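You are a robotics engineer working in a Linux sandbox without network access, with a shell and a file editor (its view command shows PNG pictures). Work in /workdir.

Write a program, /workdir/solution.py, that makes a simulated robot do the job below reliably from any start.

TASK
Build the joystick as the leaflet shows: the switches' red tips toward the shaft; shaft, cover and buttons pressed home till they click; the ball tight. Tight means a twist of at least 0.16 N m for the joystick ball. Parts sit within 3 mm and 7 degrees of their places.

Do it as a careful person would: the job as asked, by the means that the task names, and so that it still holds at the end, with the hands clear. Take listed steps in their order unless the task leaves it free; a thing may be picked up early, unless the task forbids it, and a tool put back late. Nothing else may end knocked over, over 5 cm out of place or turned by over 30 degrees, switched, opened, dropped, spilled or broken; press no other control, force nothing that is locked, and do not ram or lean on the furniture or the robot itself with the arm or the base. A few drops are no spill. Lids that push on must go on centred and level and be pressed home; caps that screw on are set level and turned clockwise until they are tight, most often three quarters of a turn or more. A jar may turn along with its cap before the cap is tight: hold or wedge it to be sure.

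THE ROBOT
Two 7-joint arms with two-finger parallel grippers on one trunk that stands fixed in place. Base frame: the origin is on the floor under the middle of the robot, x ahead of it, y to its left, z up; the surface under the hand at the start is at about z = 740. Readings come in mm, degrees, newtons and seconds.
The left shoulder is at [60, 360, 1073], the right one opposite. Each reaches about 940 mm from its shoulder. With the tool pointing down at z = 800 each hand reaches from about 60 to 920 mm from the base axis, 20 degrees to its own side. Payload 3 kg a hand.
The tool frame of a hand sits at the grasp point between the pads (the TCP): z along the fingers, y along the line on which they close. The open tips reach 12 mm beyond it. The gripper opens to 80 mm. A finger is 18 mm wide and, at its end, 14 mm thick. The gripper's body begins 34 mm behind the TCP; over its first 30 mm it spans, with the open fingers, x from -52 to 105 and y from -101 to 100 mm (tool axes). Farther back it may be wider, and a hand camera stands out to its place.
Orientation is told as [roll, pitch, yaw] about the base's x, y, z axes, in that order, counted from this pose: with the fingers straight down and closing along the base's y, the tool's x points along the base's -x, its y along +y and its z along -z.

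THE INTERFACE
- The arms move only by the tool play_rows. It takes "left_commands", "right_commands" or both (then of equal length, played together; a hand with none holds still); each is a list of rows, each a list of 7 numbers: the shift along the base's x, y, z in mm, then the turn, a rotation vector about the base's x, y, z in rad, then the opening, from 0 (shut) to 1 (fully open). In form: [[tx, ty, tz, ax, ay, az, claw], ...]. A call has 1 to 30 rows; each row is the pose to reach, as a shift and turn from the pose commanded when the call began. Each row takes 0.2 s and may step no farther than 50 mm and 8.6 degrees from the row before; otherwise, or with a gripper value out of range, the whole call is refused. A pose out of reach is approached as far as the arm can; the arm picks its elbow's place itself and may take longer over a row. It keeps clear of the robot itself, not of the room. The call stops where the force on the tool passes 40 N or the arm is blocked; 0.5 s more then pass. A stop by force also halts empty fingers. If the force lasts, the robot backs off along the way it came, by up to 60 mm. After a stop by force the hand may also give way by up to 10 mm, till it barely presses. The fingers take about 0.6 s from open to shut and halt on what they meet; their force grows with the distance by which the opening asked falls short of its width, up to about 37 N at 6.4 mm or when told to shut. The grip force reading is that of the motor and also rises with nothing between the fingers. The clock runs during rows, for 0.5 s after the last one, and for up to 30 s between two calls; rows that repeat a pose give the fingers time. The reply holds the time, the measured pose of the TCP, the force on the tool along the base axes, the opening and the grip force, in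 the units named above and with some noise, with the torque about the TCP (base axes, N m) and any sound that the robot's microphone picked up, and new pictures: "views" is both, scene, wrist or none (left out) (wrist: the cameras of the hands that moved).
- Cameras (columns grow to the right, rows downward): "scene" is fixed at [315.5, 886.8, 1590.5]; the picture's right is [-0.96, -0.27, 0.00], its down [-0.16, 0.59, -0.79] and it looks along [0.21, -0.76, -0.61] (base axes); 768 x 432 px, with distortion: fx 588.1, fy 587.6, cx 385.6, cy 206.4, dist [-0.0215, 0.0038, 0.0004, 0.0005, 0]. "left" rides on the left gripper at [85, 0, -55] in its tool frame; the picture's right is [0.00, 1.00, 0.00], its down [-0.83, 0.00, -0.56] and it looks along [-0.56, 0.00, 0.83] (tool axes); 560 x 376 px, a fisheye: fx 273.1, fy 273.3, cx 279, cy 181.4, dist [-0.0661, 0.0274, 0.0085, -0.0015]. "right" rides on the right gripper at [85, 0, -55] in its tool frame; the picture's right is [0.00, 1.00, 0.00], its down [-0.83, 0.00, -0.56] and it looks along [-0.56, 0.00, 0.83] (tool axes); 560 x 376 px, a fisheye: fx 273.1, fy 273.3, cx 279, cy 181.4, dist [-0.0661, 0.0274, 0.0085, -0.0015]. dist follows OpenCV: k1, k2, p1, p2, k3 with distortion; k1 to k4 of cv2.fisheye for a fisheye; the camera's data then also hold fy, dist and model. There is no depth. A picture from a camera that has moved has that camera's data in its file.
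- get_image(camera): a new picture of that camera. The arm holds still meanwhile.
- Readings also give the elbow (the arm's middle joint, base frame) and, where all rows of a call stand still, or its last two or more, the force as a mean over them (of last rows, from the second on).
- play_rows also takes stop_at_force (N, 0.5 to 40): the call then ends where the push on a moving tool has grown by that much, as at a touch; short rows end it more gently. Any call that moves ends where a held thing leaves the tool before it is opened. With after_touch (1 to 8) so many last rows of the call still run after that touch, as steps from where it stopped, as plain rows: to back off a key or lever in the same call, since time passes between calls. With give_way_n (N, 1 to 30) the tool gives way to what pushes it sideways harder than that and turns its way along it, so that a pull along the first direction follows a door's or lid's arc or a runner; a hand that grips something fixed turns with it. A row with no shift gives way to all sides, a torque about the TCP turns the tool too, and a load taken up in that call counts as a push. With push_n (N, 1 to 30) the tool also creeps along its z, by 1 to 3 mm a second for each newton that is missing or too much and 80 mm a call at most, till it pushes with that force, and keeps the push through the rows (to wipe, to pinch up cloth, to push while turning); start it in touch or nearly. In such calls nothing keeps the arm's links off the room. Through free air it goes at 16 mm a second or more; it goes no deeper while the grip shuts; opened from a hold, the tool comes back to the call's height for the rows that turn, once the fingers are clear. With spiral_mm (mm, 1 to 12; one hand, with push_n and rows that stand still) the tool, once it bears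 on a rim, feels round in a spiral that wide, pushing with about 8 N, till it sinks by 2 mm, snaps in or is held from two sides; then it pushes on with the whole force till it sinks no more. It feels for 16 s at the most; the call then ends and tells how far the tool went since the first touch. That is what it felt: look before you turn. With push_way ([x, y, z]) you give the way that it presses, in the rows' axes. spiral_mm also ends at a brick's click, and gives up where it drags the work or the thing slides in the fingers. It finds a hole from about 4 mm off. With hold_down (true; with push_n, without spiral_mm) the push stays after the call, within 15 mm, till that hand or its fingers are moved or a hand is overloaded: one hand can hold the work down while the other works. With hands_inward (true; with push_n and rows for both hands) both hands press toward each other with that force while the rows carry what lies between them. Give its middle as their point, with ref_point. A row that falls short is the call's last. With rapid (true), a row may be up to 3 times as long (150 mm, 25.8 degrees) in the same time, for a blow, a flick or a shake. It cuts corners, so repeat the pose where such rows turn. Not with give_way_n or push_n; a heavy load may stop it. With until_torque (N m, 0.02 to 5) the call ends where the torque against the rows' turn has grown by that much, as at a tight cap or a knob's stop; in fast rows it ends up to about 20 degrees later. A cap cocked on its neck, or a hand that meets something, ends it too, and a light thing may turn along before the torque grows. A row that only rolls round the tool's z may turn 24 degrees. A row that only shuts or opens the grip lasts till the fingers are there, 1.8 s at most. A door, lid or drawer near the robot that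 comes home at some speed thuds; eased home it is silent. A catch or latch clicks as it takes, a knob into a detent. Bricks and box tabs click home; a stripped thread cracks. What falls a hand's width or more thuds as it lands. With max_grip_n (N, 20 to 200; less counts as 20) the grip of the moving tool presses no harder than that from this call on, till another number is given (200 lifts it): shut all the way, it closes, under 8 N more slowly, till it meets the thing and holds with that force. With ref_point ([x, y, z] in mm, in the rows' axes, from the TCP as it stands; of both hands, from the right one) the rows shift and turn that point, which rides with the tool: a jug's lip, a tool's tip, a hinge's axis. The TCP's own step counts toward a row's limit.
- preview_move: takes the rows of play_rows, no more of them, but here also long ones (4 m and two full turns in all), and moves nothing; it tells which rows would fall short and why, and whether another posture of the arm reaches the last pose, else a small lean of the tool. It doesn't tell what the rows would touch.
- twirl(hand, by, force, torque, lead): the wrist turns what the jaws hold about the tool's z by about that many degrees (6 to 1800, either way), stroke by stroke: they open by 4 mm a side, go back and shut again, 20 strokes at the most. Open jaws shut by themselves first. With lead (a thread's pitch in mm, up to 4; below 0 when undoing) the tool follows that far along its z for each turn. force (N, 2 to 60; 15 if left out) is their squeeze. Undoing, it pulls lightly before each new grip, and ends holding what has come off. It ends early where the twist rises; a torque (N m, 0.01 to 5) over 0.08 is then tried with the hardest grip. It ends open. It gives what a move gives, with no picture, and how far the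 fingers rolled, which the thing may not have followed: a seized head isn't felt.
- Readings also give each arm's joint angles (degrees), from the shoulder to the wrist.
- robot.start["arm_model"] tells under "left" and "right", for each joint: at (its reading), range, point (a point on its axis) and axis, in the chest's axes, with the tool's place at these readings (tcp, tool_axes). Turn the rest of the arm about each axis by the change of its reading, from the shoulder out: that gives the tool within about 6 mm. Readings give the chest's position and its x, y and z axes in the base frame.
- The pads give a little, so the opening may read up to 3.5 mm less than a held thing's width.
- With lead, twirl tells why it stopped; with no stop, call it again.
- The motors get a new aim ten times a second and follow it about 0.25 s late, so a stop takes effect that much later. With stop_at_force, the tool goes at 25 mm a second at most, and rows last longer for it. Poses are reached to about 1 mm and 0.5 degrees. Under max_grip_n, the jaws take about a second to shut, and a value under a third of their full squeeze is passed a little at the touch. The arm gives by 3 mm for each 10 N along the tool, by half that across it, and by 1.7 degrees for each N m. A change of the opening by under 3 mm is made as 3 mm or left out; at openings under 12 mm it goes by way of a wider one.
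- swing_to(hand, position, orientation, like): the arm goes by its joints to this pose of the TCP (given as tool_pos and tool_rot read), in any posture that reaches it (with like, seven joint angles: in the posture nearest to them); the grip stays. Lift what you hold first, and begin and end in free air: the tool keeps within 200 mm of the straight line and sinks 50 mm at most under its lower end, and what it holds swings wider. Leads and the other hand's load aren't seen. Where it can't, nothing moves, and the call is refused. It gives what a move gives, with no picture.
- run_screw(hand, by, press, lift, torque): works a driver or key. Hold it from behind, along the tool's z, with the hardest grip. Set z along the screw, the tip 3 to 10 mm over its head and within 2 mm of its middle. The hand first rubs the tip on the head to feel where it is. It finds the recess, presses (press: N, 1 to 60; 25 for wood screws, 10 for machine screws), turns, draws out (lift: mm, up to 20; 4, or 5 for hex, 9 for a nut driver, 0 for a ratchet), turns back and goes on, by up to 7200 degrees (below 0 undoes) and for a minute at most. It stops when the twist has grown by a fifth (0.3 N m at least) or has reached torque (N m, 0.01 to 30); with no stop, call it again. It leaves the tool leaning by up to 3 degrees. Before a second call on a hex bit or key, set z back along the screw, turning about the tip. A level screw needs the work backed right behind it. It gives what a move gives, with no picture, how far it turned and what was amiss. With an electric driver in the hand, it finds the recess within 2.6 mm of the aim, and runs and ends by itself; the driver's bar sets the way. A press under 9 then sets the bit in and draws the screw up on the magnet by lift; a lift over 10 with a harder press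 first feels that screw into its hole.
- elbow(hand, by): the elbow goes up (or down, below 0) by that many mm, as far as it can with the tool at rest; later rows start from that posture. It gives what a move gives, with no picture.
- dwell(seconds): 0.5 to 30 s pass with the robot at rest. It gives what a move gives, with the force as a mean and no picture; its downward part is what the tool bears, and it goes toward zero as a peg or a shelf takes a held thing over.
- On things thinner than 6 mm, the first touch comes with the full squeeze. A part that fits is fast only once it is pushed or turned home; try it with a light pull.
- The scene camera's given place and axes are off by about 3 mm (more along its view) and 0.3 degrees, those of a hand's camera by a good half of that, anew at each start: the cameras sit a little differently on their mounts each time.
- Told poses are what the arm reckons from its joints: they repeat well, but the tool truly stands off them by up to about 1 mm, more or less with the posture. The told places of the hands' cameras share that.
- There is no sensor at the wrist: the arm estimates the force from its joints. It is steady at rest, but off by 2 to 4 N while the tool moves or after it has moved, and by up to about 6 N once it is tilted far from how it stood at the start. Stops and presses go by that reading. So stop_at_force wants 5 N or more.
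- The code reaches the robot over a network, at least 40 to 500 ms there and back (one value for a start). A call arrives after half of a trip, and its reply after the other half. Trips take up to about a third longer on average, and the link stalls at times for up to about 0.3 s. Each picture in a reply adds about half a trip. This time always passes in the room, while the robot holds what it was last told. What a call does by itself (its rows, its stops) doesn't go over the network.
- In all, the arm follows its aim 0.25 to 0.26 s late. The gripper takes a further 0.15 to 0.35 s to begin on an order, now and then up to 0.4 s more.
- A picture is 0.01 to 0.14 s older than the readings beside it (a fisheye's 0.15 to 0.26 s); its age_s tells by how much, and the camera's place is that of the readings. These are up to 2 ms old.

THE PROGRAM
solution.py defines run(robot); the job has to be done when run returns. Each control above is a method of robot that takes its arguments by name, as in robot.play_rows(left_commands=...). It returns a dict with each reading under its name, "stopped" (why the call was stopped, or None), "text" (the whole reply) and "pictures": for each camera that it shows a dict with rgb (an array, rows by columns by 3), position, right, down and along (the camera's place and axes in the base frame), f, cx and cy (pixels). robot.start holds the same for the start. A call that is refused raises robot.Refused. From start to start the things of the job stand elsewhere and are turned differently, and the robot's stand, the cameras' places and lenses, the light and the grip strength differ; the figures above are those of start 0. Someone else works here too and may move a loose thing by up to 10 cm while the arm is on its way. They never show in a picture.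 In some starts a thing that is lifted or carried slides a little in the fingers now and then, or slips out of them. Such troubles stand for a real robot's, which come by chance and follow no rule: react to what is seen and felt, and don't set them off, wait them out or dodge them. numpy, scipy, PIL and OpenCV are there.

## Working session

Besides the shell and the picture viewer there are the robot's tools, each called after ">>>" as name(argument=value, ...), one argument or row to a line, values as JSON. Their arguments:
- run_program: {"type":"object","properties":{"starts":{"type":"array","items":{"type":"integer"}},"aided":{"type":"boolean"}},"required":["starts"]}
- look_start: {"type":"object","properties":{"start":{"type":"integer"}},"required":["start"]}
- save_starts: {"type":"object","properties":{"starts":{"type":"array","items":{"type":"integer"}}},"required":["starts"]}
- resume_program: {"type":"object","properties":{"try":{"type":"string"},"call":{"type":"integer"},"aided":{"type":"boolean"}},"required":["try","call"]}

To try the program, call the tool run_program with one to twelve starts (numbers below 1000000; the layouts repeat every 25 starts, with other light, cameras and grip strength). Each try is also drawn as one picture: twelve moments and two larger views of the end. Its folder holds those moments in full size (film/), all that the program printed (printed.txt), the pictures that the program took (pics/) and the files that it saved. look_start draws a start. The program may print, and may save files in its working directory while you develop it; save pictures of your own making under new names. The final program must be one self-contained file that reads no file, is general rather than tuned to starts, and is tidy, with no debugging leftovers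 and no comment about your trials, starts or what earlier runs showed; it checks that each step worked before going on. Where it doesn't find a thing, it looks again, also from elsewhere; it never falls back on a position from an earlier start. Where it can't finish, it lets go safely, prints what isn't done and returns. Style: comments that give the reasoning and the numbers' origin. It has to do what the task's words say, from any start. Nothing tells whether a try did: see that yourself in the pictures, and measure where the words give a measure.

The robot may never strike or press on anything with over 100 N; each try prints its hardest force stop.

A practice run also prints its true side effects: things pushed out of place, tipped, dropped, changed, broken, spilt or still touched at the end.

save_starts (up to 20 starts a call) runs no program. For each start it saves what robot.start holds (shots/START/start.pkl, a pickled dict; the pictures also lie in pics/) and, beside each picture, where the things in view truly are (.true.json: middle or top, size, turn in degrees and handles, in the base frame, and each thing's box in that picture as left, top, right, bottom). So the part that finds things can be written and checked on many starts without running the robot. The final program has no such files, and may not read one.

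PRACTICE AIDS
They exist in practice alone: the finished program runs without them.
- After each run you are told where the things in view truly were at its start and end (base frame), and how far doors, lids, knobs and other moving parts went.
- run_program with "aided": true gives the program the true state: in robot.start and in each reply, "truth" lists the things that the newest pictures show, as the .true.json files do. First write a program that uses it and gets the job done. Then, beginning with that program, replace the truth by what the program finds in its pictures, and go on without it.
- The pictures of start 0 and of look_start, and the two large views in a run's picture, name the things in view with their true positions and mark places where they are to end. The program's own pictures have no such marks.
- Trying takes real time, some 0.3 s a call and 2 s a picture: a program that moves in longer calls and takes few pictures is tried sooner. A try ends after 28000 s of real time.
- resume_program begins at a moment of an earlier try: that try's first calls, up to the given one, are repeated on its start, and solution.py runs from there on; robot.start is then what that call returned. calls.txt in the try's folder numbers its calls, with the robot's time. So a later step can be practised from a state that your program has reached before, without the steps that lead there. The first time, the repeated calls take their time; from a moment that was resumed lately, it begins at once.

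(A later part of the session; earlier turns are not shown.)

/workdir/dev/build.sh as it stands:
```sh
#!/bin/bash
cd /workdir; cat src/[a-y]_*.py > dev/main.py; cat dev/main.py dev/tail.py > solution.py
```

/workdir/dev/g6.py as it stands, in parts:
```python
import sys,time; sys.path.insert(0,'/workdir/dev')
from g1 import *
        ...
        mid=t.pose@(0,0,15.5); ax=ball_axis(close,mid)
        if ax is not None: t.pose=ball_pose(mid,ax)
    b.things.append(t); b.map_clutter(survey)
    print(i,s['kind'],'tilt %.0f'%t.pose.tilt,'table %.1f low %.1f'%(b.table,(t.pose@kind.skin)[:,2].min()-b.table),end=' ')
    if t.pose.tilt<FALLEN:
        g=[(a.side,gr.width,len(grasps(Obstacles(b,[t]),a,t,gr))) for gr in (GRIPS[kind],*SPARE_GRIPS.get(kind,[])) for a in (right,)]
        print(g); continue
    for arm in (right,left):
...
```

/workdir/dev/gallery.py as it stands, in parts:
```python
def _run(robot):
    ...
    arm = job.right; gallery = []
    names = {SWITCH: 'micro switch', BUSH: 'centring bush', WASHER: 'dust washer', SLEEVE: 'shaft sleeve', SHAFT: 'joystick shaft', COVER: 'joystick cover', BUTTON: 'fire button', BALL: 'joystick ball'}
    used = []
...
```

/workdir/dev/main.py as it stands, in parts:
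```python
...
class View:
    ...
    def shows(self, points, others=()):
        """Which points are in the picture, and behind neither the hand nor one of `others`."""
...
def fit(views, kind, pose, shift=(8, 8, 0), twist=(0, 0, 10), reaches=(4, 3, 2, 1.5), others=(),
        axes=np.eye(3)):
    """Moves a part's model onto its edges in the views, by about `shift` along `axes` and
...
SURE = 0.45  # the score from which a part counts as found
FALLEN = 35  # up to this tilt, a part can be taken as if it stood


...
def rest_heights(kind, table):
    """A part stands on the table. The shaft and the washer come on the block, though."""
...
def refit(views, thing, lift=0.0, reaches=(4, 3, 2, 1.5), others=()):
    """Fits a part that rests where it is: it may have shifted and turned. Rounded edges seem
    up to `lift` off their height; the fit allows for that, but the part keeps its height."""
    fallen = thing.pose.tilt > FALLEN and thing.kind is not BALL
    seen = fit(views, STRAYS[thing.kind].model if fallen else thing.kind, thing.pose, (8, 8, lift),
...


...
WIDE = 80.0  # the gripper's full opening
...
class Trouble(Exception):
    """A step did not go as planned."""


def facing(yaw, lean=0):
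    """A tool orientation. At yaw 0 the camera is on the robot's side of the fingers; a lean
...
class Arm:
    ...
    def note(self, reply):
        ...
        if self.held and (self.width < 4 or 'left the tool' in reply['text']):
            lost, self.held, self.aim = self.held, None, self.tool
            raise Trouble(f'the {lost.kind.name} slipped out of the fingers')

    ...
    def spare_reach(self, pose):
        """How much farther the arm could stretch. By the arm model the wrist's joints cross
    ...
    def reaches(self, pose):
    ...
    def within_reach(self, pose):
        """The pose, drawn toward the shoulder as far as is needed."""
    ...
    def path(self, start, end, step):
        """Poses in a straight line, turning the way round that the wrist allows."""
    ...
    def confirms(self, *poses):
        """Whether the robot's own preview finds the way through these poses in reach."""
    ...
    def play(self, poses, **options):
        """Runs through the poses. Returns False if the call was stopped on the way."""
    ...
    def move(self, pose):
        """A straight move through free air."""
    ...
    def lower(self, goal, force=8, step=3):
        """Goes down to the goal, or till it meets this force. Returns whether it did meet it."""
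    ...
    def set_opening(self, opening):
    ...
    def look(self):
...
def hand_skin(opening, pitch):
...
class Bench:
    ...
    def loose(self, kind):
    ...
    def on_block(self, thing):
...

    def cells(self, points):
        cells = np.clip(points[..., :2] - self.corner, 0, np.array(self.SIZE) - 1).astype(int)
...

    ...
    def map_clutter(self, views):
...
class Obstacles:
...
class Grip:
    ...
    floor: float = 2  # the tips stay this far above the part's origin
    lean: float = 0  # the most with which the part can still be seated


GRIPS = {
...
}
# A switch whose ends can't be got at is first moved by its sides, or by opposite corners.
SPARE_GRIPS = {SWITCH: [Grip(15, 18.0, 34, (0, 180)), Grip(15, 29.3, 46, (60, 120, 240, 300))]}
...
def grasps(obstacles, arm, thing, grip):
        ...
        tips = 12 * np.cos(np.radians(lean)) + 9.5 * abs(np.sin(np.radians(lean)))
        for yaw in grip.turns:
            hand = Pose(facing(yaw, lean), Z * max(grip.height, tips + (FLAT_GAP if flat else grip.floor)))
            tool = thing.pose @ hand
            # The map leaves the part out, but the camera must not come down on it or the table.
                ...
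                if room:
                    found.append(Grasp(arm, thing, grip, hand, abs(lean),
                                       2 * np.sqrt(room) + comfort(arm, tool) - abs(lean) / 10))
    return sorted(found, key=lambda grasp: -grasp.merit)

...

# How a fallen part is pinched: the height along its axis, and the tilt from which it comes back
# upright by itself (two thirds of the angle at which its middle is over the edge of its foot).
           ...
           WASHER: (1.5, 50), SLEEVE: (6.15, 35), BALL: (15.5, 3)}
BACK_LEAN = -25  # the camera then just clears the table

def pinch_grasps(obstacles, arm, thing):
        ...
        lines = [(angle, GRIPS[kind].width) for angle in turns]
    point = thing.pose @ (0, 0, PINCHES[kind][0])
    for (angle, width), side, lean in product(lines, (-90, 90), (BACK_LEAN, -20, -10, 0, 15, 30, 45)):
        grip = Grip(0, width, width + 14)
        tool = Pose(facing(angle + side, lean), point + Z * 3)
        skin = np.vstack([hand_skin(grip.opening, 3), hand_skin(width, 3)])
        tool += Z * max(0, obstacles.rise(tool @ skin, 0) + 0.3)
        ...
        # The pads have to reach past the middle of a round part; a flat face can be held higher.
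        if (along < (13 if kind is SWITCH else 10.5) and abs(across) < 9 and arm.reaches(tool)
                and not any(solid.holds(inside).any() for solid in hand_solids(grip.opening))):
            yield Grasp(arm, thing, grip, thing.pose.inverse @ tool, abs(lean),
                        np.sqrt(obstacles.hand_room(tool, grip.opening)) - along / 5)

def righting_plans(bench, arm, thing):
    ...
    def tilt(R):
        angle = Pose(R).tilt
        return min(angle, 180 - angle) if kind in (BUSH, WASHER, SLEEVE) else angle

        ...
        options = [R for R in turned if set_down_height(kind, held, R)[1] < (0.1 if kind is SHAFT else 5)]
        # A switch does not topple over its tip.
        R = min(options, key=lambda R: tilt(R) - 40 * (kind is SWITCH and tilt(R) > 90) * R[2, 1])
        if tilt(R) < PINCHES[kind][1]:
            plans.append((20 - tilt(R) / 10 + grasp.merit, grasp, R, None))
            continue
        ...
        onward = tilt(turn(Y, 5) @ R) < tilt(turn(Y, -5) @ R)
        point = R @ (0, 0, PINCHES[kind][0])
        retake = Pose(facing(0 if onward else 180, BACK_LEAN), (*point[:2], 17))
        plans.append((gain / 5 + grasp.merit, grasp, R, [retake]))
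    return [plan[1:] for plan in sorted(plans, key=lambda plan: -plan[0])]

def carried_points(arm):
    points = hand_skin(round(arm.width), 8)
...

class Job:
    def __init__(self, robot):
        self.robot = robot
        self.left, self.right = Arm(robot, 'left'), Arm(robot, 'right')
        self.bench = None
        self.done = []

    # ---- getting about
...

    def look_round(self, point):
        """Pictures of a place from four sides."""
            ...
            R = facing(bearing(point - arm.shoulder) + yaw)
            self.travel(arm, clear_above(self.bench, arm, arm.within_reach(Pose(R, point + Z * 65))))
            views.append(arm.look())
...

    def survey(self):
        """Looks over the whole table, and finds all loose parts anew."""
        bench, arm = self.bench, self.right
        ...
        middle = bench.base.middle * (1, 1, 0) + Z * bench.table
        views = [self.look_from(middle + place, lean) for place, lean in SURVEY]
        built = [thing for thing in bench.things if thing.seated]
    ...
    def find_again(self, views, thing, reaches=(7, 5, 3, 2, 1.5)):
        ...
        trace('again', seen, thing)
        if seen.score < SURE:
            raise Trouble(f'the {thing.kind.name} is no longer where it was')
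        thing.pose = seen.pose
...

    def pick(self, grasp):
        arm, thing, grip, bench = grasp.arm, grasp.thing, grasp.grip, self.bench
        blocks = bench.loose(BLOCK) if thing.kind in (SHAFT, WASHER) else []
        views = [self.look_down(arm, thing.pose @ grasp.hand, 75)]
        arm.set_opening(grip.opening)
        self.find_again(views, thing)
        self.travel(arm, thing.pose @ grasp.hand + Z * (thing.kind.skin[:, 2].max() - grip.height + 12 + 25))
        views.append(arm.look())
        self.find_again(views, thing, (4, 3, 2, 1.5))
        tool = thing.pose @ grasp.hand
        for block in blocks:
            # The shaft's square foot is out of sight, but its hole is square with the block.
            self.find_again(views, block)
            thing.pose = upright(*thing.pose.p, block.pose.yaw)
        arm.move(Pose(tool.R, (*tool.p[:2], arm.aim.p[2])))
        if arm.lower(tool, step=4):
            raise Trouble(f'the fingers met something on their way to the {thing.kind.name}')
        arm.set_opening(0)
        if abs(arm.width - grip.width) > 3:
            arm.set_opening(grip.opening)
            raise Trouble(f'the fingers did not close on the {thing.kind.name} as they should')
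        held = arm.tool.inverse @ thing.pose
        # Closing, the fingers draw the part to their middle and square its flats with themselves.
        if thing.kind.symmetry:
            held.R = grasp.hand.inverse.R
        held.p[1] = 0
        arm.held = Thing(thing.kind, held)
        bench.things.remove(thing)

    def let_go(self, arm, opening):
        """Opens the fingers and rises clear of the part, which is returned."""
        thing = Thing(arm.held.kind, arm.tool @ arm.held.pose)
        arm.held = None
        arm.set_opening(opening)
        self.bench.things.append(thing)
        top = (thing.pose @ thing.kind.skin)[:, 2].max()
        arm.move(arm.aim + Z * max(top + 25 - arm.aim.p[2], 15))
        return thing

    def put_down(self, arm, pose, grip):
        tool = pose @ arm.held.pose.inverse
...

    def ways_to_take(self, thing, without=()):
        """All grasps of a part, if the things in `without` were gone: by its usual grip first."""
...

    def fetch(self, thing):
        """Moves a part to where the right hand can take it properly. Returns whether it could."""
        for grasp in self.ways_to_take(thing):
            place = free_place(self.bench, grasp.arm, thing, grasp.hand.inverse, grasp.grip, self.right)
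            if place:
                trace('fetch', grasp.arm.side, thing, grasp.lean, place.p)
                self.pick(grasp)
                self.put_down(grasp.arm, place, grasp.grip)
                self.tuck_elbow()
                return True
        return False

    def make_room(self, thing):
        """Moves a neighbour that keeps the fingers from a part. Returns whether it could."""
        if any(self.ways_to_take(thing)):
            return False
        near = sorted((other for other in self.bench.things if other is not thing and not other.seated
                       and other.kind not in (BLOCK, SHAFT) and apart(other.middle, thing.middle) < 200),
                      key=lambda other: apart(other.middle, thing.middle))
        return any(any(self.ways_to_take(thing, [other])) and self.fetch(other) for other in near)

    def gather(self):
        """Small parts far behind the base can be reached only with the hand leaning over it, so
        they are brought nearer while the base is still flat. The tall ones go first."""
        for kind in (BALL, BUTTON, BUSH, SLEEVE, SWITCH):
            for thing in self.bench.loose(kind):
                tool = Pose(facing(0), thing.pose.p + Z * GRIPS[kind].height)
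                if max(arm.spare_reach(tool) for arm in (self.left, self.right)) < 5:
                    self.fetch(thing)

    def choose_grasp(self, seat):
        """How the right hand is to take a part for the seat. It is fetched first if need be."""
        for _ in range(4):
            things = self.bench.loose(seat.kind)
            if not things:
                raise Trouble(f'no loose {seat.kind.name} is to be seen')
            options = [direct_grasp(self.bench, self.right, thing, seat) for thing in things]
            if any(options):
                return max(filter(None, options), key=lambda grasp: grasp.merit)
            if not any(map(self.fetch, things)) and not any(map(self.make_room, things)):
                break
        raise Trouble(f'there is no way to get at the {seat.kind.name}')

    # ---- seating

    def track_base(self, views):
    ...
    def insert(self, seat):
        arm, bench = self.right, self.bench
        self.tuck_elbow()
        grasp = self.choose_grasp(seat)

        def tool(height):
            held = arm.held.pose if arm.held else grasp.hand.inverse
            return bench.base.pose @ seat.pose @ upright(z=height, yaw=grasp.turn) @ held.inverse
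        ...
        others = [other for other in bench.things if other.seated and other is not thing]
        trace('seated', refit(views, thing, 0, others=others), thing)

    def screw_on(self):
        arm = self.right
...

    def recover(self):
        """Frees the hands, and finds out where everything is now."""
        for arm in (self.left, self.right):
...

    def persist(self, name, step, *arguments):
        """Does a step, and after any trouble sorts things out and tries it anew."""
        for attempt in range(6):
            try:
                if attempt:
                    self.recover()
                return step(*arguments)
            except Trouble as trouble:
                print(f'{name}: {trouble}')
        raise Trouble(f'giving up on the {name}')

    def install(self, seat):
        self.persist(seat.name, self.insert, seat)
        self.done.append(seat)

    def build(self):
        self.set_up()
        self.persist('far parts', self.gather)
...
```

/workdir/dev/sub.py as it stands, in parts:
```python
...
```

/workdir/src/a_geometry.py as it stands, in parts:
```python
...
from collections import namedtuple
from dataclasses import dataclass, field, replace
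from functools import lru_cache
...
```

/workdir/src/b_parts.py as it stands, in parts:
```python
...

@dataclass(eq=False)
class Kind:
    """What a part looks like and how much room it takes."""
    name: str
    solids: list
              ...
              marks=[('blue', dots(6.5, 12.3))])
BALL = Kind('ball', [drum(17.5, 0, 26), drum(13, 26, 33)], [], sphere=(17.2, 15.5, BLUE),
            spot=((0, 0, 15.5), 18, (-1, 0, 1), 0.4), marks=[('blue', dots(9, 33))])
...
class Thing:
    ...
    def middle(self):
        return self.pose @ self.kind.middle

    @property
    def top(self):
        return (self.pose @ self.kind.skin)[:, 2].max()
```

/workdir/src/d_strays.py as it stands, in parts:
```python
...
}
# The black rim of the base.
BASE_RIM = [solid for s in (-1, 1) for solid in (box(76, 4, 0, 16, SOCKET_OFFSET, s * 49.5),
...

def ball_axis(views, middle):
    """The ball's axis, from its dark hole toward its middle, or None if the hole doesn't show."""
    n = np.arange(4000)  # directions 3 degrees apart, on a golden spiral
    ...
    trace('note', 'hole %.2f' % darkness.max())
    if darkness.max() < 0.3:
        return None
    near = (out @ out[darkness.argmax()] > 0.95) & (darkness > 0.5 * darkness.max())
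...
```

```bash
cd /workdir && cat > /tmp/e.py <<'EOF'
import sys; sys.path.insert(0,'/workdir/dev')
from sub import *
S='/workdir/src/d_strays.py'
# ---- arm
sub(E,'''    """A step did not go as planned."""
''','''    """A step did not go as planned. It may leave in doubt how a part lies that is within
    `radius` of where `suspect` was."""

    def __init__(self, message, suspect=None, radius=15):
        super().__init__(message)
        self.suspect, self.radius = suspect, radius
''')
sub(E,"""            lost, self.held, self.aim = self.held, None, self.tool
            raise Trouble(f'the {lost.kind.name} slipped out of the fingers')""",
"""            lost, self.held, self.aim = Thing(self.held.kind, self.tool @ self.held.pose), None, self.tool
            raise Trouble(f'the {lost.kind.name} slipped out of the fingers', lost, np.inf)""")
# ---- bench
sub(F,"    def cells(self, points):","""    def stands(self, thing):
        \"\"\"Whether a part is upright, on the table or on the block.\"\"\"
        return thing.pose.tilt < 1 and any(abs(thing.pose.p[2] - z) < 0.5
                                           for z in rest_heights(thing.kind, self.table))

    def missing(self, kind):
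        return kind.count - sum(thing.kind is kind for thing in self.things)

    def cells(self, points):""")
# ---- planning
sub(G,"from dataclasses","from dataclasses",1) if 0 else None
sub(G,"""    lean: float = 0  # the most with which the part can still be seated
""","""    lean: float = 0  # the most with which the part can still be seated
    shifts: tuple = (0,)  # of the fingers off the part's middle, along the tool's x
""")
between(G,"# A switch whose ends can't be got at","\n\n@dataclass(eq=False)\nclass Seat",'''# A part that lies close to something else is first moved with a grip that needs less room: off
# its middle and opened less, and a switch also by its sides or by opposite corners.
SPARE_GRIPS = {
    SWITCH: [Grip(15, 18.0, 34, (0, 180)), Grip(15, 29.3, 46, (60, 120, 240, 300)),
             Grip(17.5, 26.9, 34, (90, 270), shifts=(0, 5, -5, 10, -10)),
             Grip(17.5, 18.0, 26, (0, 180), shifts=(0, 6, -6)),
             Grip(17.5, 14.8, 23, (0, 180), shifts=(15, -15))],
    **{kind: [replace(GRIPS[kind], opening=GRIPS[kind].width + 9, shifts=(0, 5, -5))]
       for kind in (BUSH, BUTTON, SLEEVE, BALL)},
}
''')
sub(G,"""        for yaw in grip.turns:
            hand = Pose(facing(yaw, lean), Z * max(grip.height, tips + (FLAT_GAP if flat else grip.floor)))
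""","""        height = max(grip.height, tips + (FLAT_GAP if flat else grip.floor))
        for yaw, shift in product(grip.turns, grip.shifts):
            hand = Pose(facing(yaw, lean), turn(Z, yaw) @ (shift, 0, height))
""")
sub(G,"""                    found.append(Grasp(arm, thing, grip, hand, abs(lean),
                                       2 * np.sqrt(room) + comfort(arm, tool) - abs(lean) / 10))""",
"""                    merit = 2 * np.sqrt(room) + comfort(arm, tool) - (abs(lean) + abs(shift)) / 10
                    found.append(Grasp(arm, thing, grip, hand, abs(lean), merit))""")
between(G,"# How a fallen part is pinched","BACK_LEAN",'''# How a fallen part is pinched: at which heights along its axis, and the tilt from which it comes
# back upright by itself (two thirds of the angle at which its middle is over its foot's edge).
PINCHES = {SWITCH: ([5.15], 38), SHAFT: ([40, 30, 20], 3), BUSH: ([6.75], 38), BUTTON: ([21.2], 27),
           WASHER: ([1.5], 50), SLEEVE: ([6.15], 35), BALL: ([15.5], 3)}
''')
between(G,"    point = thing.pose @ (0, 0, PINCHES[kind][0])\n    for (angle","        skin = np.vstack([hand_skin(grip.opening",'''    for (angle, width), side, lean, height, shift in product(
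            lines, (-90, 90), (BACK_LEAN, -20, -10, 0, 15, 30, 45), PINCHES[kind][0], (0, 5, -5)):
        grip, point = Grip(height, width, width + 11), thing.pose @ (0, 0, height)
        tool = Pose(facing(angle + side, lean), point + turn(Z, angle + side) @ (shift, 0, 3))
''')
sub(G,"""abs(across) < 9 and arm.reaches(tool)""","""abs(across) < 8 and arm.reaches(tool)""")
sub(G,"np.sqrt(obstacles.hand_room(tool, grip.opening)) - along / 5)","np.sqrt(obstacles.hand_room(tool, grip.opening)) - np.hypot(across, along) / 5)")
sub(G,"point = R @ (0, 0, PINCHES[kind][0])","point = R @ (0, 0, PINCHES[kind][0][0])")
sub(G,"""        R = min(options, key=lambda R: tilt(R) - 40 * (kind is SWITCH and tilt(R) > 90) * R[2, 1])""",
"""        if not options:
            continue
        R = min(options, key=lambda R: tilt(R) - 40 * (kind is SWITCH and tilt(R) > 90) * R[2, 1])""")
sub(G,"""        # A switch does not topple over its tip.
        if not options:
            continue
""","""        if not options:
            continue
        # A switch does not topple over its tip.
""")
sub(G,"plans.append((gain / 5 + grasp.merit, grasp, R, [retake]))","plans.append((gain / 5 - 8 * (gain > 0) * (kind is SWITCH) * abs(R[2, 0]) + grasp.merit, grasp, R, [retake]))")
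sub(G,"def carried_points",'''def drag_plan(bench, arm, thing):
    """For a part that can't be grasped where it lies: the pose in which the shut finger tips
    touch its top, and the shift that brings it to more room and nearer to the arm. Or None."""
    obstacles, skin = Obstacles(bench, [thing]), thing.pose @ thing.kind.skin
    low = skin[:, 2].min()
    free = cv2.distanceTransform(np.uint8(obstacles.heights[0] < low + 5), cv2.DIST_L2, 3)
    shifts = []
    for angle in EVERY_15:
        way = np.linspace(0, 45, 10)[:, None] * (turn(Z, angle) @ X)
        gaps = [free[bench.cells(skin + shift)] for shift in way]
        if all(np.sum(gap == 0) <= np.sum(gaps[0] == 0) for gap in gaps) and gaps[-1].min() > 0:
            reach = arm.spare_reach(Pose(facing(0), thing.middle + way[-1]))
            shifts.append((min(gaps[-1].min(), 25) + min(reach, 0) + 20 * bench.mat[bench.cells(thing.middle + way[-1])],
                           angle))
    if not shifts:
        return None
    shift = 45 * (turn(Z, max(shifts)[1]) @ X)
    # The cover is dragged by its flat top, beside the collar and clear of the holes.
    points = (thing.pose @ [(x, y, COVER_Z) for x, y in product((-40, 38, 90), (-40, 0, 40))]
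              if thing.kind is COVER else skin[skin[:, 2] > thing.top - 1])
    for point in sorted(points, key=lambda point: apart(point, thing.middle)):
        for lean, yaw in product((0, 20, 35, 48), range(0, 360, 15)):
            R = facing(bearing(point - arm.shoulder) + yaw, lean)
            tool = Pose(R, point - R @ (-9.5 * np.sign(lean), 0, 12))
            inside = (tool + Z * 2).inverse @ skin
            if (arm.reaches(tool) and arm.reaches(tool + shift)
                    and all(obstacles.hand_room(tool + share * shift, 0) for share in (0, 0.5, 1))
                    and not any(solid.holds(inside).any() for solid in hand_solids(0))
                    and arm.confirms(tool + Z * 15, tool, tool + shift)):
                return tool, shift
    return None


def carried_points''')
# ---- job
sub(H,"""        self.done = []
""","""        self.overview = []  # the pictures of the last survey
        self.ball_fell = False
        self.done = []
""")
sub(H,'''    def look_round(self, point):''','''    def look_round(self, point, height=65):''')
sub(H,"Pose(R, point + Z * 65)","Pose(R, point + Z * height)")
sub(H,"""    def survey(self):
        \"\"\"Looks over the whole table, and finds all loose parts anew.\"\"\"""","""    def survey(self, shift=(0, 0, 0)):
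        \"\"\"Looks over the whole table, and finds all loose parts anew.\"\"\"""")
sub(H,"views = [self.look_from(middle + place, lean) for place, lean in SURVEY]","self.overview = views = [self.look_from(middle + place + shift, lean) for place, lean in SURVEY]")
sub(H,"""        if seen.score < SURE:
            raise Trouble(f'the {thing.kind.name} is no longer where it was')""","""        if seen.score < (SURE if self.bench.stands(thing) else 0.7 * SURE):
            raise Trouble(f'the {thing.kind.name} is no longer where it was', thing)""")
between(H,"    def pick(self, grasp):","    def ways_to_take",'''    def pick(self, grasp):
        arm, thing, grip, bench = grasp.arm, grasp.thing, grasp.grip, self.bench
        views = [self.look_down(arm, thing.pose @ grasp.hand, 75)]
        arm.set_opening(grip.opening)
        self.find_again(views, thing)
        tool = thing.pose @ grasp.hand
        self.travel(arm, tool + Z * (thing.top + 37 - tool.p[2]))
        views.append(arm.look())
        self.find_again(views, thing, (4, 3, 2, 1.5))
        tool = thing.pose @ grasp.hand
        for block in bench.loose(BLOCK) if bench.on_block(thing) else ():
            # The shaft's square foot is out of sight, but its hole is square with the block.
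            self.find_again(views, block)
            thing.pose = upright(*thing.pose.p, block.pose.yaw)
        arm.move(Pose(tool.R, (*tool.p[:2], arm.aim.p[2])))
        if arm.lower(tool, step=4) and arm.tool.p[2] > tool.p[2] + 2:
            raise Trouble(f'the fingers met something on their way to the {thing.kind.name}', thing)
        if thing.kind is WASHER and not bench.on_block(thing):
            arm.lower(tool + Z * -8, force=5, step=1)
        arm.set_opening(0)
        if abs(arm.width - grip.width) > 3:
            arm.set_opening(grip.opening)
            raise Trouble(f'the fingers did not close on the {thing.kind.name} as they should', thing)
        held = arm.tool.inverse @ thing.pose
        # Closing, the fingers draw the part to their middle and square its flats with themselves.
        if thing.kind.symmetry:
            held.R = grasp.hand.inverse.R
        held.p[1] = grasp.hand.inverse.p[1]
        arm.held = Thing(thing.kind, held)
        bench.things.remove(thing)

    def let_go(self, arm, opening):
        """Opens the fingers and rises clear of the part, which is returned."""
        thing = Thing(arm.held.kind, arm.tool @ arm.held.pose)
        arm.held = None
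        arm.set_opening(opening)
        self.bench.things.append(thing)
        arm.move(arm.aim + Z * max(thing.top + 25 - arm.aim.p[2], 15))
        return thing

    def put_down(self, arm, pose):
        """Sets the held part on the mat, and returns it."""
        tool, opening = pose @ arm.held.pose.inverse, arm.width + 9
        self.travel(arm, tool + Z * 10)
        spare = (tool @ hand_skin(round(opening), 8))[:, 2].min() - self.bench.table
        arm.lower(tool + Z * -np.clip(spare - 0.7, 0, 4), force=6, step=2)
        thing = self.let_go(arm, opening)
        if pose.tilt < PINCHES.get(thing.kind, (0, 3))[1]:
            thing.pose = upright(*thing.pose.p[:2], rest_heights(thing.kind, self.bench.table)[0],
                                 thing.pose.yaw)
        return thing

    def put_back(self, arm):
        """Puts the held part on a free place, as it is tilted in the upright hand."""
        held = Thing(arm.held.kind, arm.tool @ arm.held.pose)
        R = facing(0) @ arm.held.pose.R if held.kind is BALL else np.eye(3)
        place = free_place(self.bench, arm, held, arm.held.pose, Grip(0, round(arm.width), 0), self.right, R)
        if not place:
            raise Trouble(f'there is no room to put the {held.kind.name} down')
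        return self.put_down(arm, place)

''')
between(H,"    def fetch(self, thing):","    def make_room",'''    def fetch(self, thing):
        """Moves a part to where the right hand can take it properly, and sets it upright or nearer
        to that. Returns the part as it should then lie, or None if there is no way."""
        if thing.pose.tilt > (3 if thing.kind is BALL else FALLEN) and thing.kind in PINCHES:
            plans = (plan for arm in (self.right, self.left)
                     for plan in righting_plans(self.bench, arm, thing)[:12]
                     if arm.confirms(thing.pose @ plan[0].hand))
        else:
            plans = ((grasp, np.eye(3), None) for grasp in self.ways_to_take(thing))
        for grasp, R, retakes in plans:
            place = free_place(self.bench, grasp.arm, thing, grasp.hand.inverse, grasp.grip, self.right,
                               R, retakes)
            if place:
                trace('fetch', grasp.arm.side, thing, grasp.lean, grasp.grip.width, place.p, place.tilt)
                self.pick(grasp)
                thing = self.put_down(grasp.arm, place)
                self.tuck_elbow()
                return thing
        return None

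    def drag(self, thing):
        """Slides a part along with the finger tips on its top. Returns it, or None if it can't."""
        for arm in (self.right, self.left):
            if plan := drag_plan(self.bench, arm, thing):
                (tool, shift), before = plan, thing.pose
                self.find_again([self.look_down(arm, tool, 75)], thing)
                tool += thing.pose.p - before.p
                arm.set_opening(0)
                self.travel(arm, arm.within_reach(tool + Z * 20))
                arm.move(tool + Z * 6)
                arm.lower(tool + Z * -6, force=5, step=1.5)
                arm.play(arm.path(arm.aim, arm.aim + shift, 3), push_n=5, push_way=[0, 0, -1])
                arm.aim = arm.tool
                arm.move(arm.aim + Z * 30)
                thing.pose += shift
                trace('drag', arm.side, thing, shift)
                self.tuck_elbow()
                return thing
        return None

''')
between(H,"    def make_room","    def gather",'''    def make_room(self, thing):
        """Moves a neighbour that keeps the fingers from a part. Returns whether it could."""
        if any(self.ways_to_take(thing)):
            return False
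        near = sorted((other for other in self.bench.things if other is not thing and not other.seated
                       and other.kind not in (BLOCK, SHAFT) and apart(other.middle, thing.middle) < 200),
                      key=lambda other: apart(other.middle, thing.middle))
        return any(any(self.ways_to_take(thing, [other])) and self.fetch(other) for other in near)

''')
sub(H,"""            if not any(map(self.fetch, things)) and not any(map(self.make_room, things)):
                break
""","""            if not any(map(self.fetch, things)) and not any(map(self.make_room, things)):
                dragged = next(filter(None, map(self.drag, things)), None)
                if not dragged:
                    break
                self.set_right(self.examine_again(dragged))
""")
sub(H,"    # ---- seating\n",'''    # ---- parts that have fallen

    def examine(self, kind, place):
        """Looks from all sides at a place where a part may lie. Returns the part, or None."""
        bench = self.bench
        views = self.look_round(place, {COVER: 110, SHAFT: 80}.get(kind, 65))
        others = [t for t in bench.things if t is not bench.base and apart(t.middle, place) < 120]
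        for place in stray_places(views, bench, kind, place, 36, 1.5)[:2]:
            thing = recognise(views, kind, place, others)
            trace('examined', thing)
            if thing.score > SURE:
                break
        else:
            return None
        if kind is BALL:
            middle = thing.pose @ (Z * BALL.sphere[1])
            thing.pose = ball_pose(middle, ball_axis(views, middle))
        elif kind in RINGS and thing.pose.tilt > 90:
            thing.pose = thing.pose.stepped(np.r_[0, 0, 0, thing.pose.R[:, 0] * np.pi], thing.middle)
        if thing.pose.tilt < 6:
            rest = min(rest_heights(kind, bench.table), key=lambda z: abs(z - thing.pose.p[2]))
            z = rest if abs(rest - thing.pose.p[2]) < 3.5 else thing.pose.p[2]
            foot = thing.middle - turn(Z, thing.pose.yaw) @ kind.middle
            thing.pose = upright(*foot[:2], z, thing.pose.yaw)
        bench.things.append(thing)
        return thing

    def examine_again(self, expected):
        """Finds out how a part has come to rest that was turned over or dragged."""
        self.bench.things.remove(expected)
        thing = self.examine(expected.kind, expected.pose @ expected.kind.spot[0])
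        if not thing:
            raise Trouble(f'the {expected.kind.name} is not where it was put', expected, np.inf)
        if thing.kind is BALL and thing.pose.tilt < 1:  # its hole is out of sight
            thing.pose = ball_pose(thing.pose @ (Z * BALL.sphere[1]), expected.pose.R[:, 2])
        return thing

    def show_underside(self, rolls=(0,)):
        """Pictures that the left camera takes of the underside of what the right hand holds."""
        left, right, views = self.left, self.right, []
        self.travel(right, Pose(facing(-90), SHOW.p))
        right.move(SHOW)
        left.set_opening(WIDE)
        for pose in VIEWPOINTS:
            left.move(pose)
            views.append(left.look())
        left.move(left.parking)
        right.move(Pose(facing(-90), SHOW.p))
        return views

    def check_ball(self, ball):
        """Picks up a ball that seems to stand and looks for its hole. Returns it as it then lies."""
        arm = self.right
        grasp = next((grasp for grasp in self.ways_to_take(ball) if grasp.arm is arm), None)
        if not grasp:
            return self.fetch(ball) or ball
        self.pick(grasp)
        views = self.show_underside()
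        ball = Thing(BALL, SHOW @ arm.held.pose)
        middle = fit(views, BALL, ball.pose, (4, 4, 4), (0, 0, 0)).pose @ (Z * BALL.sphere[1])
        # A hole that shows neither from above nor from below is on the side away from the camera.
        axis = ball_axis(views, middle, SHOW.R @ -X)
        arm.held.pose = SHOW.inverse @ ball_pose(ball.pose @ (Z * BALL.sphere[1]), axis)
        ball = self.put_back(arm)
        self.ball_fell = not self.bench.stands(ball)
        return ball

    def set_right(self, thing):
        """Stands a part on the mat again, in as many steps as that takes."""
        for _ in range(10):
            if not self.bench.stands(thing):
                moved = self.fetch(thing) or self.drag(thing)
                if moved:
                    thing = self.examine_again(moved)
                elif not self.make_room(thing):
                    break
            elif thing.kind is BALL and self.ball_fell:
                thing = self.check_ball(thing)
            else:
                return
        raise Trouble(f'the {thing.kind.name} can not be set upright', thing)

    def find_strays(self, trouble):
        """Finds the parts that the survey has missed or that the trouble has left in doubt."""
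        bench, suspect, known = self.bench, trouble.suspect, self.bench.things
        self.survey(self.rng.uniform(-25, 25, 3))
        near, doubtful = suspect.middle if suspect else bench.base.middle, []
        if suspect and suspect.kind in STRAYS:
            doubtful = [thing for thing in bench.loose(suspect.kind)
                        if apart(thing.middle, near) < trouble.radius and not bench.on_block(thing)
                        and not any(other is not suspect and other.kind is thing.kind
                                    and apart(other.middle, thing.middle) < 5 for other in known)]
            bench.things = [thing for thing in bench.things if thing not in doubtful]
        for kind in STRAYS:
            if bench.missing(kind):
                for place in stray_places(self.overview, bench, kind, near, 400, 4)[:3]:
                    if bench.missing(kind):
                        self.examine(kind, place)
        bench.things += doubtful[:bench.missing(suspect.kind)] if doubtful else []
        bench.map_clutter(self.overview)

    def recover(self, trouble):
        """Frees the hands, finds out where everything is now, and stands up what has fallen."""
        bench = self.bench
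        self.ball_fell |= bool(trouble.suspect) and trouble.suspect.kind is BALL and trouble.radius > 50
        for arm in (self.left, self.right):
            arm.move(arm.within_reach(arm.aim + Z * max(0, bench.table + 130 - arm.aim.p[2])))
            if arm.held:
                self.put_back(arm)
        self.tuck_elbow()
        self.find_strays(trouble)
        # A ring or a switch may have fallen right into its place.
        due = next(seat.kind for seat in SEATS if seat not in self.done)
        for seat, thing in product(SEATS, bench.loose(due)):
            step = thing.pose.step_to(bench.base.pose @ seat.pose)
            if (seat.kind is due and (due in RINGS or due is SWITCH) and seat not in self.done
                    and np.linalg.norm(step[:3]) < 2.5 and thing.pose.tilt < 1
                    and (due in RINGS or abs(step[5]) < np.radians(5))):
                thing.pose, thing.seated = bench.base.pose @ seat.pose, True
                self.done.append(seat)
        for thing in [thing for kind in STRAYS for thing in bench.loose(kind)]:
            if thing in bench.things:
                self.set_right(thing)

    # ---- seating
''')
between(H,"    def recover(self):\n","    def build(self):",'''    def persist(self, name, step, *arguments):
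        """Does a step, and after any trouble sorts things out and tries it anew."""
        last = None
        for _ in range(7):
            try:
                if last:
                    self.recover(last)
                return step(*arguments)
            except Trouble as trouble:
                print(f'{name}: {trouble}')
                last = trouble
        raise Trouble(f'giving up on the {name}')

    def install(self, seat):
        self.persist(seat.name, self.insert, seat)

''')
sub(H,"""        arm, bench = self.right, self.bench
        self.tuck_elbow()
        grasp = self.choose_grasp(seat)
""","""        arm, bench = self.right, self.bench
        if seat in self.done:
            return
        self.tuck_elbow()
        grasp = self.choose_grasp(seat)
""")
sub(H,"""        trace('seated', refit(views, thing, 0, others=others), thing)
""","""        trace('seated', refit(views, thing, 0, others=others), thing)
        self.done.append(seat)
""")
sub(H,"        self.ball_fell = False\n","        self.ball_fell = False\n        self.rng = np.random.default_rng(0)  # a second look is taken from a little elsewhere\n")
sub(H,"\n\nclass Job:",'''
# The right hand shows the underside of a part to the left camera, which looks at it level.
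SHOW = Pose(facing(-90, 70), (520, -60, 1050))
VIEWPOINTS = [Pose(facing(yaw, -56), place) for yaw, place in ((-90, (520, 30, 1060)), (-60, (470, 25, 1060)))]


class Job:''')
sub(S,"def ball_axis(views, middle):\n    \"\"\"The ball's axis, from its dark hole toward its middle, or None if the hole doesn't show.\"\"\"","def ball_axis(views, middle, otherwise=Z):\n    \"\"\"The ball's axis, from its dark hole toward its middle, if the hole shows.\"\"\"")
sub(S,"    if darkness.max() < 0.3:\n        return None","    if darkness.max() < 0.3:\n        return otherwise")
sub(S,"# The black rim of the base.","RINGS = (BUSH, WASHER, SLEEVE)  # the same either way up\n# The black rim of the base.")
sub(G,"if kind in (BUSH, WASHER, SLEEVE) else angle","if kind in RINGS else angle")
EOF
python /tmp/e.py; dev/build.sh; sed -i "s/if ax is not None: t.pose/t.pose/; s/g=\[(a.side,gr.width,/g=[(gr.width,/" dev/g6.py; export OMP_NUM_THREADS=1 OPENBLAS_NUM_THREADS=1; sed -i "s/print(g); continue/print(g, drag_plan(b,right,t) is not None); continue/" dev/g6.py;  python dev/g6.py 1 3 4 5 6 8 9 10 11 13 14 > /tmp/a.txt 2>&1 & python dev/g6.py 15 16 18 21 23 25 27 28 29 32 > /tmp/b.txt 2>&1; wait; cat /tmp/a.txt /tmp/b.txt
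```

```text
1 button tilt 80 table 740.9 low 0.6 right 30 plan 0 w 27.4 lean 0 -> tilt 18 hand 62 [ 531. -153.  770.] fall 4.2 done 3s
3 sleeve tilt 17 table 740.9 low 44.2 [(14.0, 0), (14.0, 77)] True
    note hole 1.55
4 ball tilt 122 table 740.9 low -2.6 right 0 left 0 2s
5 switch tilt 1 table 739.8 low 0.7 [(26.9, 6), (18.0, 0), (29.3, 0), (26.9, 24), (18.0, 0), (14.8, 0)] True
6 switch tilt 1 table 739.8 low 1.0 [(26.9, 0), (18.0, 0), (29.3, 11), (26.9, 10), (18.0, 0), (14.8, 0)] True
8 switch tilt 1 table 740.5 low 1.1 [(26.9, 0), (18.0, 0), (29.3, 0), (26.9, 0), (18.0, 12), (14.8, 10)] True
9 switch tilt 21 table 740.5 low 16.1 [(26.9, 0), (18.0, 0), (29.3, 0), (26.9, 2), (18.0, 0), (14.8, 0)] True
10 switch tilt 0 table 740.5 low 0.9 [(26.9, 0), (18.0, 0), (29.3, 0), (26.9, 0), (18.0, 0), (14.8, 4)] True
11 shaft tilt 102 table 740.5 low 0.2 right 45 plan 0 w 8.4 lean 10 -> tilt 104 hand 12 [ 740. -390.  756.] fall 0.0 more 6s
13 switch tilt 1 table 740.8 low 16.0 [(26.9, 0), (18.0, 14), (29.3, 0), (26.9, 0), (18.0, 37), (14.8, 14)] True
14 shaft tilt 119 table 740.8 low -0.7 right 9 plan 0 w 8.4 lean 0 -> tilt 119 hand 0 [ 596. -389.  770.] fall 0.0 more 5s
15 switch tilt 177 table 740.0 low 0.1 right 42 plan 0 w 26.9 lean 25 -> tilt 96 hand 56 [ 510. -155.  762.] fall 4.2 more 4s
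16 switch tilt 177 table 740.0 low -0.3 right 42 plan 0 w 26.9 lean 20 -> tilt 101 hand 56 [ 523. -337.  762.] fall 3.5 more 4s
18 shaft tilt 103 table 740.0 low -0.8 right 80 plan 0 w 8.4 lean 25 -> tilt 2 hand 76 [ 525. -346.  785.] fall 0.0 done 6s
21 bush tilt 90 table 740.1 low 0.2 right 18 plan 0 w 18.0 lean 25 -> tilt 13 hand 52 [ 542. -255.  758.] fall 2.8 done 3s
23 bush tilt 1 table 740.1 low -0.2 [(18.0, 0), (18.0, 7)] True
25 switch tilt 177 table 741.3 low 0.5 right 58 plan 0 w 26.9 lean 25 -> tilt 102 hand 56 [ 558. -161.  764.] fall 4.3 more 4s
27 switch tilt 1 table 741.3 low 0.7 [(26.9, 0), (18.0, 0), (29.3, 4), (26.9, 0), (18.0, 0), (14.8, 4)] True
28 shaft tilt 102 table 741.3 low 0.4 right 21 plan 0 w 8.4 lean 0 -> tilt 104 hand 2 [ 710. -295.  755.] fall 0.0 more 5s
29 switch tilt 165 table 740.2 low 16.0 right 20 plan 0 w 26.9 lean 25 -> tilt 88 hand 52 [ 608. -133.  758.] fall 4.3 more 4s
32 shaft tilt 103 table 740.2 low 14.0 right 36 plan 0 w 8.4 lean 25 -> tilt 2 hand 76 [ 606. -143.  785.] fall 0.0 done 5s
```

```bash
cd /workdir && ls shots | tr '\n' ' '; cat > /tmp/e.py <<'EOF'
import sys; sys.path.insert(0,'/workdir/dev')
from sub import *
sub(B,"BALL = Kind('ball', [drum(17.5, 0, 26), drum(13, 26, 33)], [], sphere=(17.2, 15.5, BLUE),","BALL = Kind('ball', [drum(17.3, 10, 21), drum(15, 4, 27), drum(9, 0, 32.7)], [],\n            sphere=(17.2, 15.5, BLUE),")
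sub(B,"""        return self.pose @ self.kind.middle

""","""        return self.pose @ self.kind.middle

    @property
    def fallen(self):
        \"\"\"Up to 35 degrees of tilt, a part can be taken as if it stood. A ball's tilt is no
        matter to the fingers, so the hand may as well stay upright.\"\"\"
        return self.pose.tilt > {BALL: 3, COVER: 180}.get(self.kind, 35)

""")
sub(D,"\nFALLEN = 35  # up to this tilt, a part can be taken as if it stood","")
sub(D,"fallen = thing.pose.tilt > FALLEN and thing.kind is not BALL","fallen = thing.fallen and thing.kind is not BALL")
sub(H,"if thing.pose.tilt > (3 if thing.kind is BALL else FALLEN) and thing.kind in PINCHES:","if thing.fallen:")
sub(H,"""        if any(self.ways_to_take(thing)):
            return False
""","""        def can_take(*without):
            if thing.fallen:
                return any(pinch_grasps(Obstacles(self.bench, [thing, *without]), self.right, thing))
            return any(self.ways_to_take(thing, without))

        if can_take():
            return False
""")
sub(H,"any(any(self.ways_to_take(thing, [other])) and self.fetch(other) for other in near)","any(can_take(other) and self.fetch(other) for other in near)")
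EOF
python /tmp/e.py; sed -i 's/t.pose.tilt<FALLEN/not t.fallen/' dev/g6.py; dev/build.sh; python dev/g6.py 4; python - <<'EOF'
import pickle,glob
for n in range(25):
    try: s=pickle.load(open(f'/workdir/shots/{n}/start.pkl','rb')); print(n,s['right_tool_pos'],end='; ')
    except Exception as e: pass
EOF
```

```text
0 1 10 11 12 13 14 15 16 17 18 19 2 20 21 22 23 24 3 4 5 6 7 8 9     note hole 1.55
4 ball tilt 122 table 740.9 low -1.0 right 0 left 0 2s
0 [518.2, -429.0, 1051.7]; 1 [415.6, -486.3, 1077.9]; 2 [594.2, -350.2, 1008.3]; 3 [414.5, -435.8, 985.5]; 4 [404.8, -458.0, 1078.1]; 5 [351.9, -383.0, 1072.4]; 6 [462.5, -350.3, 1075.5]; 7 [482.5, -393.1, 1047.3]; 8 [366.7, -432.6, 1063.0]; 9 [526.2, -298.0, 1086.5]; 10 [375.9, -388.1, 1010.5]; 11 [485.8, -477.3, 990.3]; 12 [489.4, -354.2, 1025.8]; 13 [404.1, -464.5, 1023.1]; 14 [529.1, -300.8, 1053.5]; 15 [561.1, -377.8, 988.8]; 16 [485.5, -400.8, 1083.3]; 17 [458.5, -280.9, 986.3]; 18 [499.2, -413.3, 1056.7]; 19 [540.5, -326.1, 990.7]; 20 [465.8, -414.0, 1081.2]; 21 [403.5, -366.9, 1049.5]; 22 [543.4, -416.9, 1012.5]; 23 [459.6, -516.8, 991.4]; 24 [423.1, -368.6, 978.9]; 
```

```bash
cd /workdir && cat > dev/exp.py <<'EOF'
_POS = [[518.2, -429.0, 1051.7],[415.6, -486.3, 1077.9],[594.2, -350.2, 1008.3],[414.5, -435.8, 985.5],[404.8, -458.0, 1078.1],[351.9, -383.0, 1072.4],[462.5, -350.3, 1075.5],[482.5, -393.1, 1047.3],[366.7, -432.6, 1063.0],[526.2, -298.0, 1086.5],[375.9, -388.1, 1010.5],[485.8, -477.3, 990.3],[489.4, -354.2, 1025.8],[404.1, -464.5, 1023.1],[529.1, -300.8, 1053.5],[561.1, -377.8, 988.8],[485.5, -400.8, 1083.3],[458.5, -280.9, 986.3],[499.2, -413.3, 1056.7],[540.5, -326.1, 990.7],[465.8, -414.0, 1081.2],[403.5, -366.9, 1049.5],[543.4, -416.9, 1012.5],[459.6, -516.8, 991.4],[423.1, -368.6, 978.9]]
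_NAMES = {SWITCH: 'micro switch', BUSH: 'centring bush', WASHER: 'dust washer', SLEEVE: 'shaft sleeve', SHAFT: 'joystick shaft', COVER: 'joystick cover', BUTTON: 'fire button', BALL: 'joystick ball'}
def _which(robot): return int(np.argmin(np.linalg.norm(np.array(_POS) - robot.start['right_tool_pos'], axis=1)))
def _truth(kind, near=None):
    ts = [(t['centre'], t['tilt'], t['yaw']) for t in _state['truth'] if t['name'] == _NAMES[kind]]
    return ts if near is None or not ts else min(ts, key=lambda t: apart(t[0], near))
_examine = Job.examine
def _examine2(self, kind, place):
    t = _examine(self, kind, place); print('  TRUTH', _truth(kind, place), 'is', _s(t) if t else None); return t
Job.examine = _examine2
def _take(job, kind):
    def go():
        job.tuck_elbow()
        for _ in range(2):
            things = sorted(job.bench.loose(kind), key=lambda t: apart(t.middle, job.right.shoulder))
            g = next((g for g in job.ways_to_take(things[0]) if g.arm is job.right), None)
            if g: job.pick(g); return g
            job.fetch(things[0])
    return job.persist('take', go)
def _drop(job, kind, lean, height=3):
    print('== drop', kind.name, lean, '#%d' % job.robot.n)
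    g = _take(job, kind); arm = job.right
    R = facing(0, lean) @ arm.held.pose.R
    place = free_place(job.bench, arm, Thing(kind, arm.tool @ arm.held.pose), arm.held.pose, g.grip, arm, R)
    job.travel(arm, place @ arm.held.pose.inverse + Z * height)
    lost = Thing(kind, arm.tool @ arm.held.pose); arm.held = None; arm.set_opening(arm.width + 25)
    first = [Trouble('drop', lost, np.inf)]
    def step():
        if first: raise first.pop()
    job.persist('drop', step)
    job.tuck_elbow(); job.look_from(job.bench.base.middle + (-150, 0, 330), 15)
    print('RESULT', kind.name, _truth(kind), [_s(t) for t in job.bench.loose(kind)])
def _show(job, kind):
    print('== show', kind.name, '#%d' % job.robot.n)
    _take(job, kind); i = len(_views); job.show_underside(); print('SHOWN', i, len(_views), _s(job.right.held.pose.p), job.right.held.pose.yaw, _truth(kind))
    _state.setdefault('saves', {})[('show', kind.name)] = (i, job.right.held.pose.R, job.right.held.pose.p, job.right.tool.R, job.right.tool.p)
    job.put_back(job.right)
def _drag(job, kind):
    print('== drag', kind.name, '#%d' % job.robot.n)
    t = job.bench.loose(kind)[0]; print('from', _s(t)); t = job.drag(t)
    if t: job.examine_again(t)
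def _flat(job):
    print('== washer', '#%d' % job.robot.n)
    for _ in range(3):
        _take(job, WASHER); print('held', job.right.width, _s(job.right.held.pose.p)); job.put_back(job.right)
def _try(f, job, *a):
    try: f(job, *a)
    except Exception: print(traceback.format_exc()[-700:])
EOF
cat > /tmp/x.py <<'EOF'
def _run(robot):
    n = _which(robot); job = Job(robot); job.set_up()
    plan = {0: [(_drop, SHAFT, 45)], 1: [(_drop, SWITCH, 80, 12)], 2: [(_drop, BUTTON, 64), (_drop, BUSH, 76, 5)],
            4: [(_flat,), (_drop, SLEEVE, 76, 5)], 5: [(_drag, COVER), (_drag, SWITCH), (_drag, BUTTON), (_drag, BUSH)],
            6: [(_show, SHAFT), (_show, BALL)], 8: [(_drop, BALL, 50)]}[n]
    for f, *a in plan: _try(f, job, *a)
EOF
dev/build.sh; cat dev/exp.py /tmp/x.py >> solution.py; python -m pyflakes solution.py 2>&1 | head
```

```text
python3.13: No module named pyflakes
```

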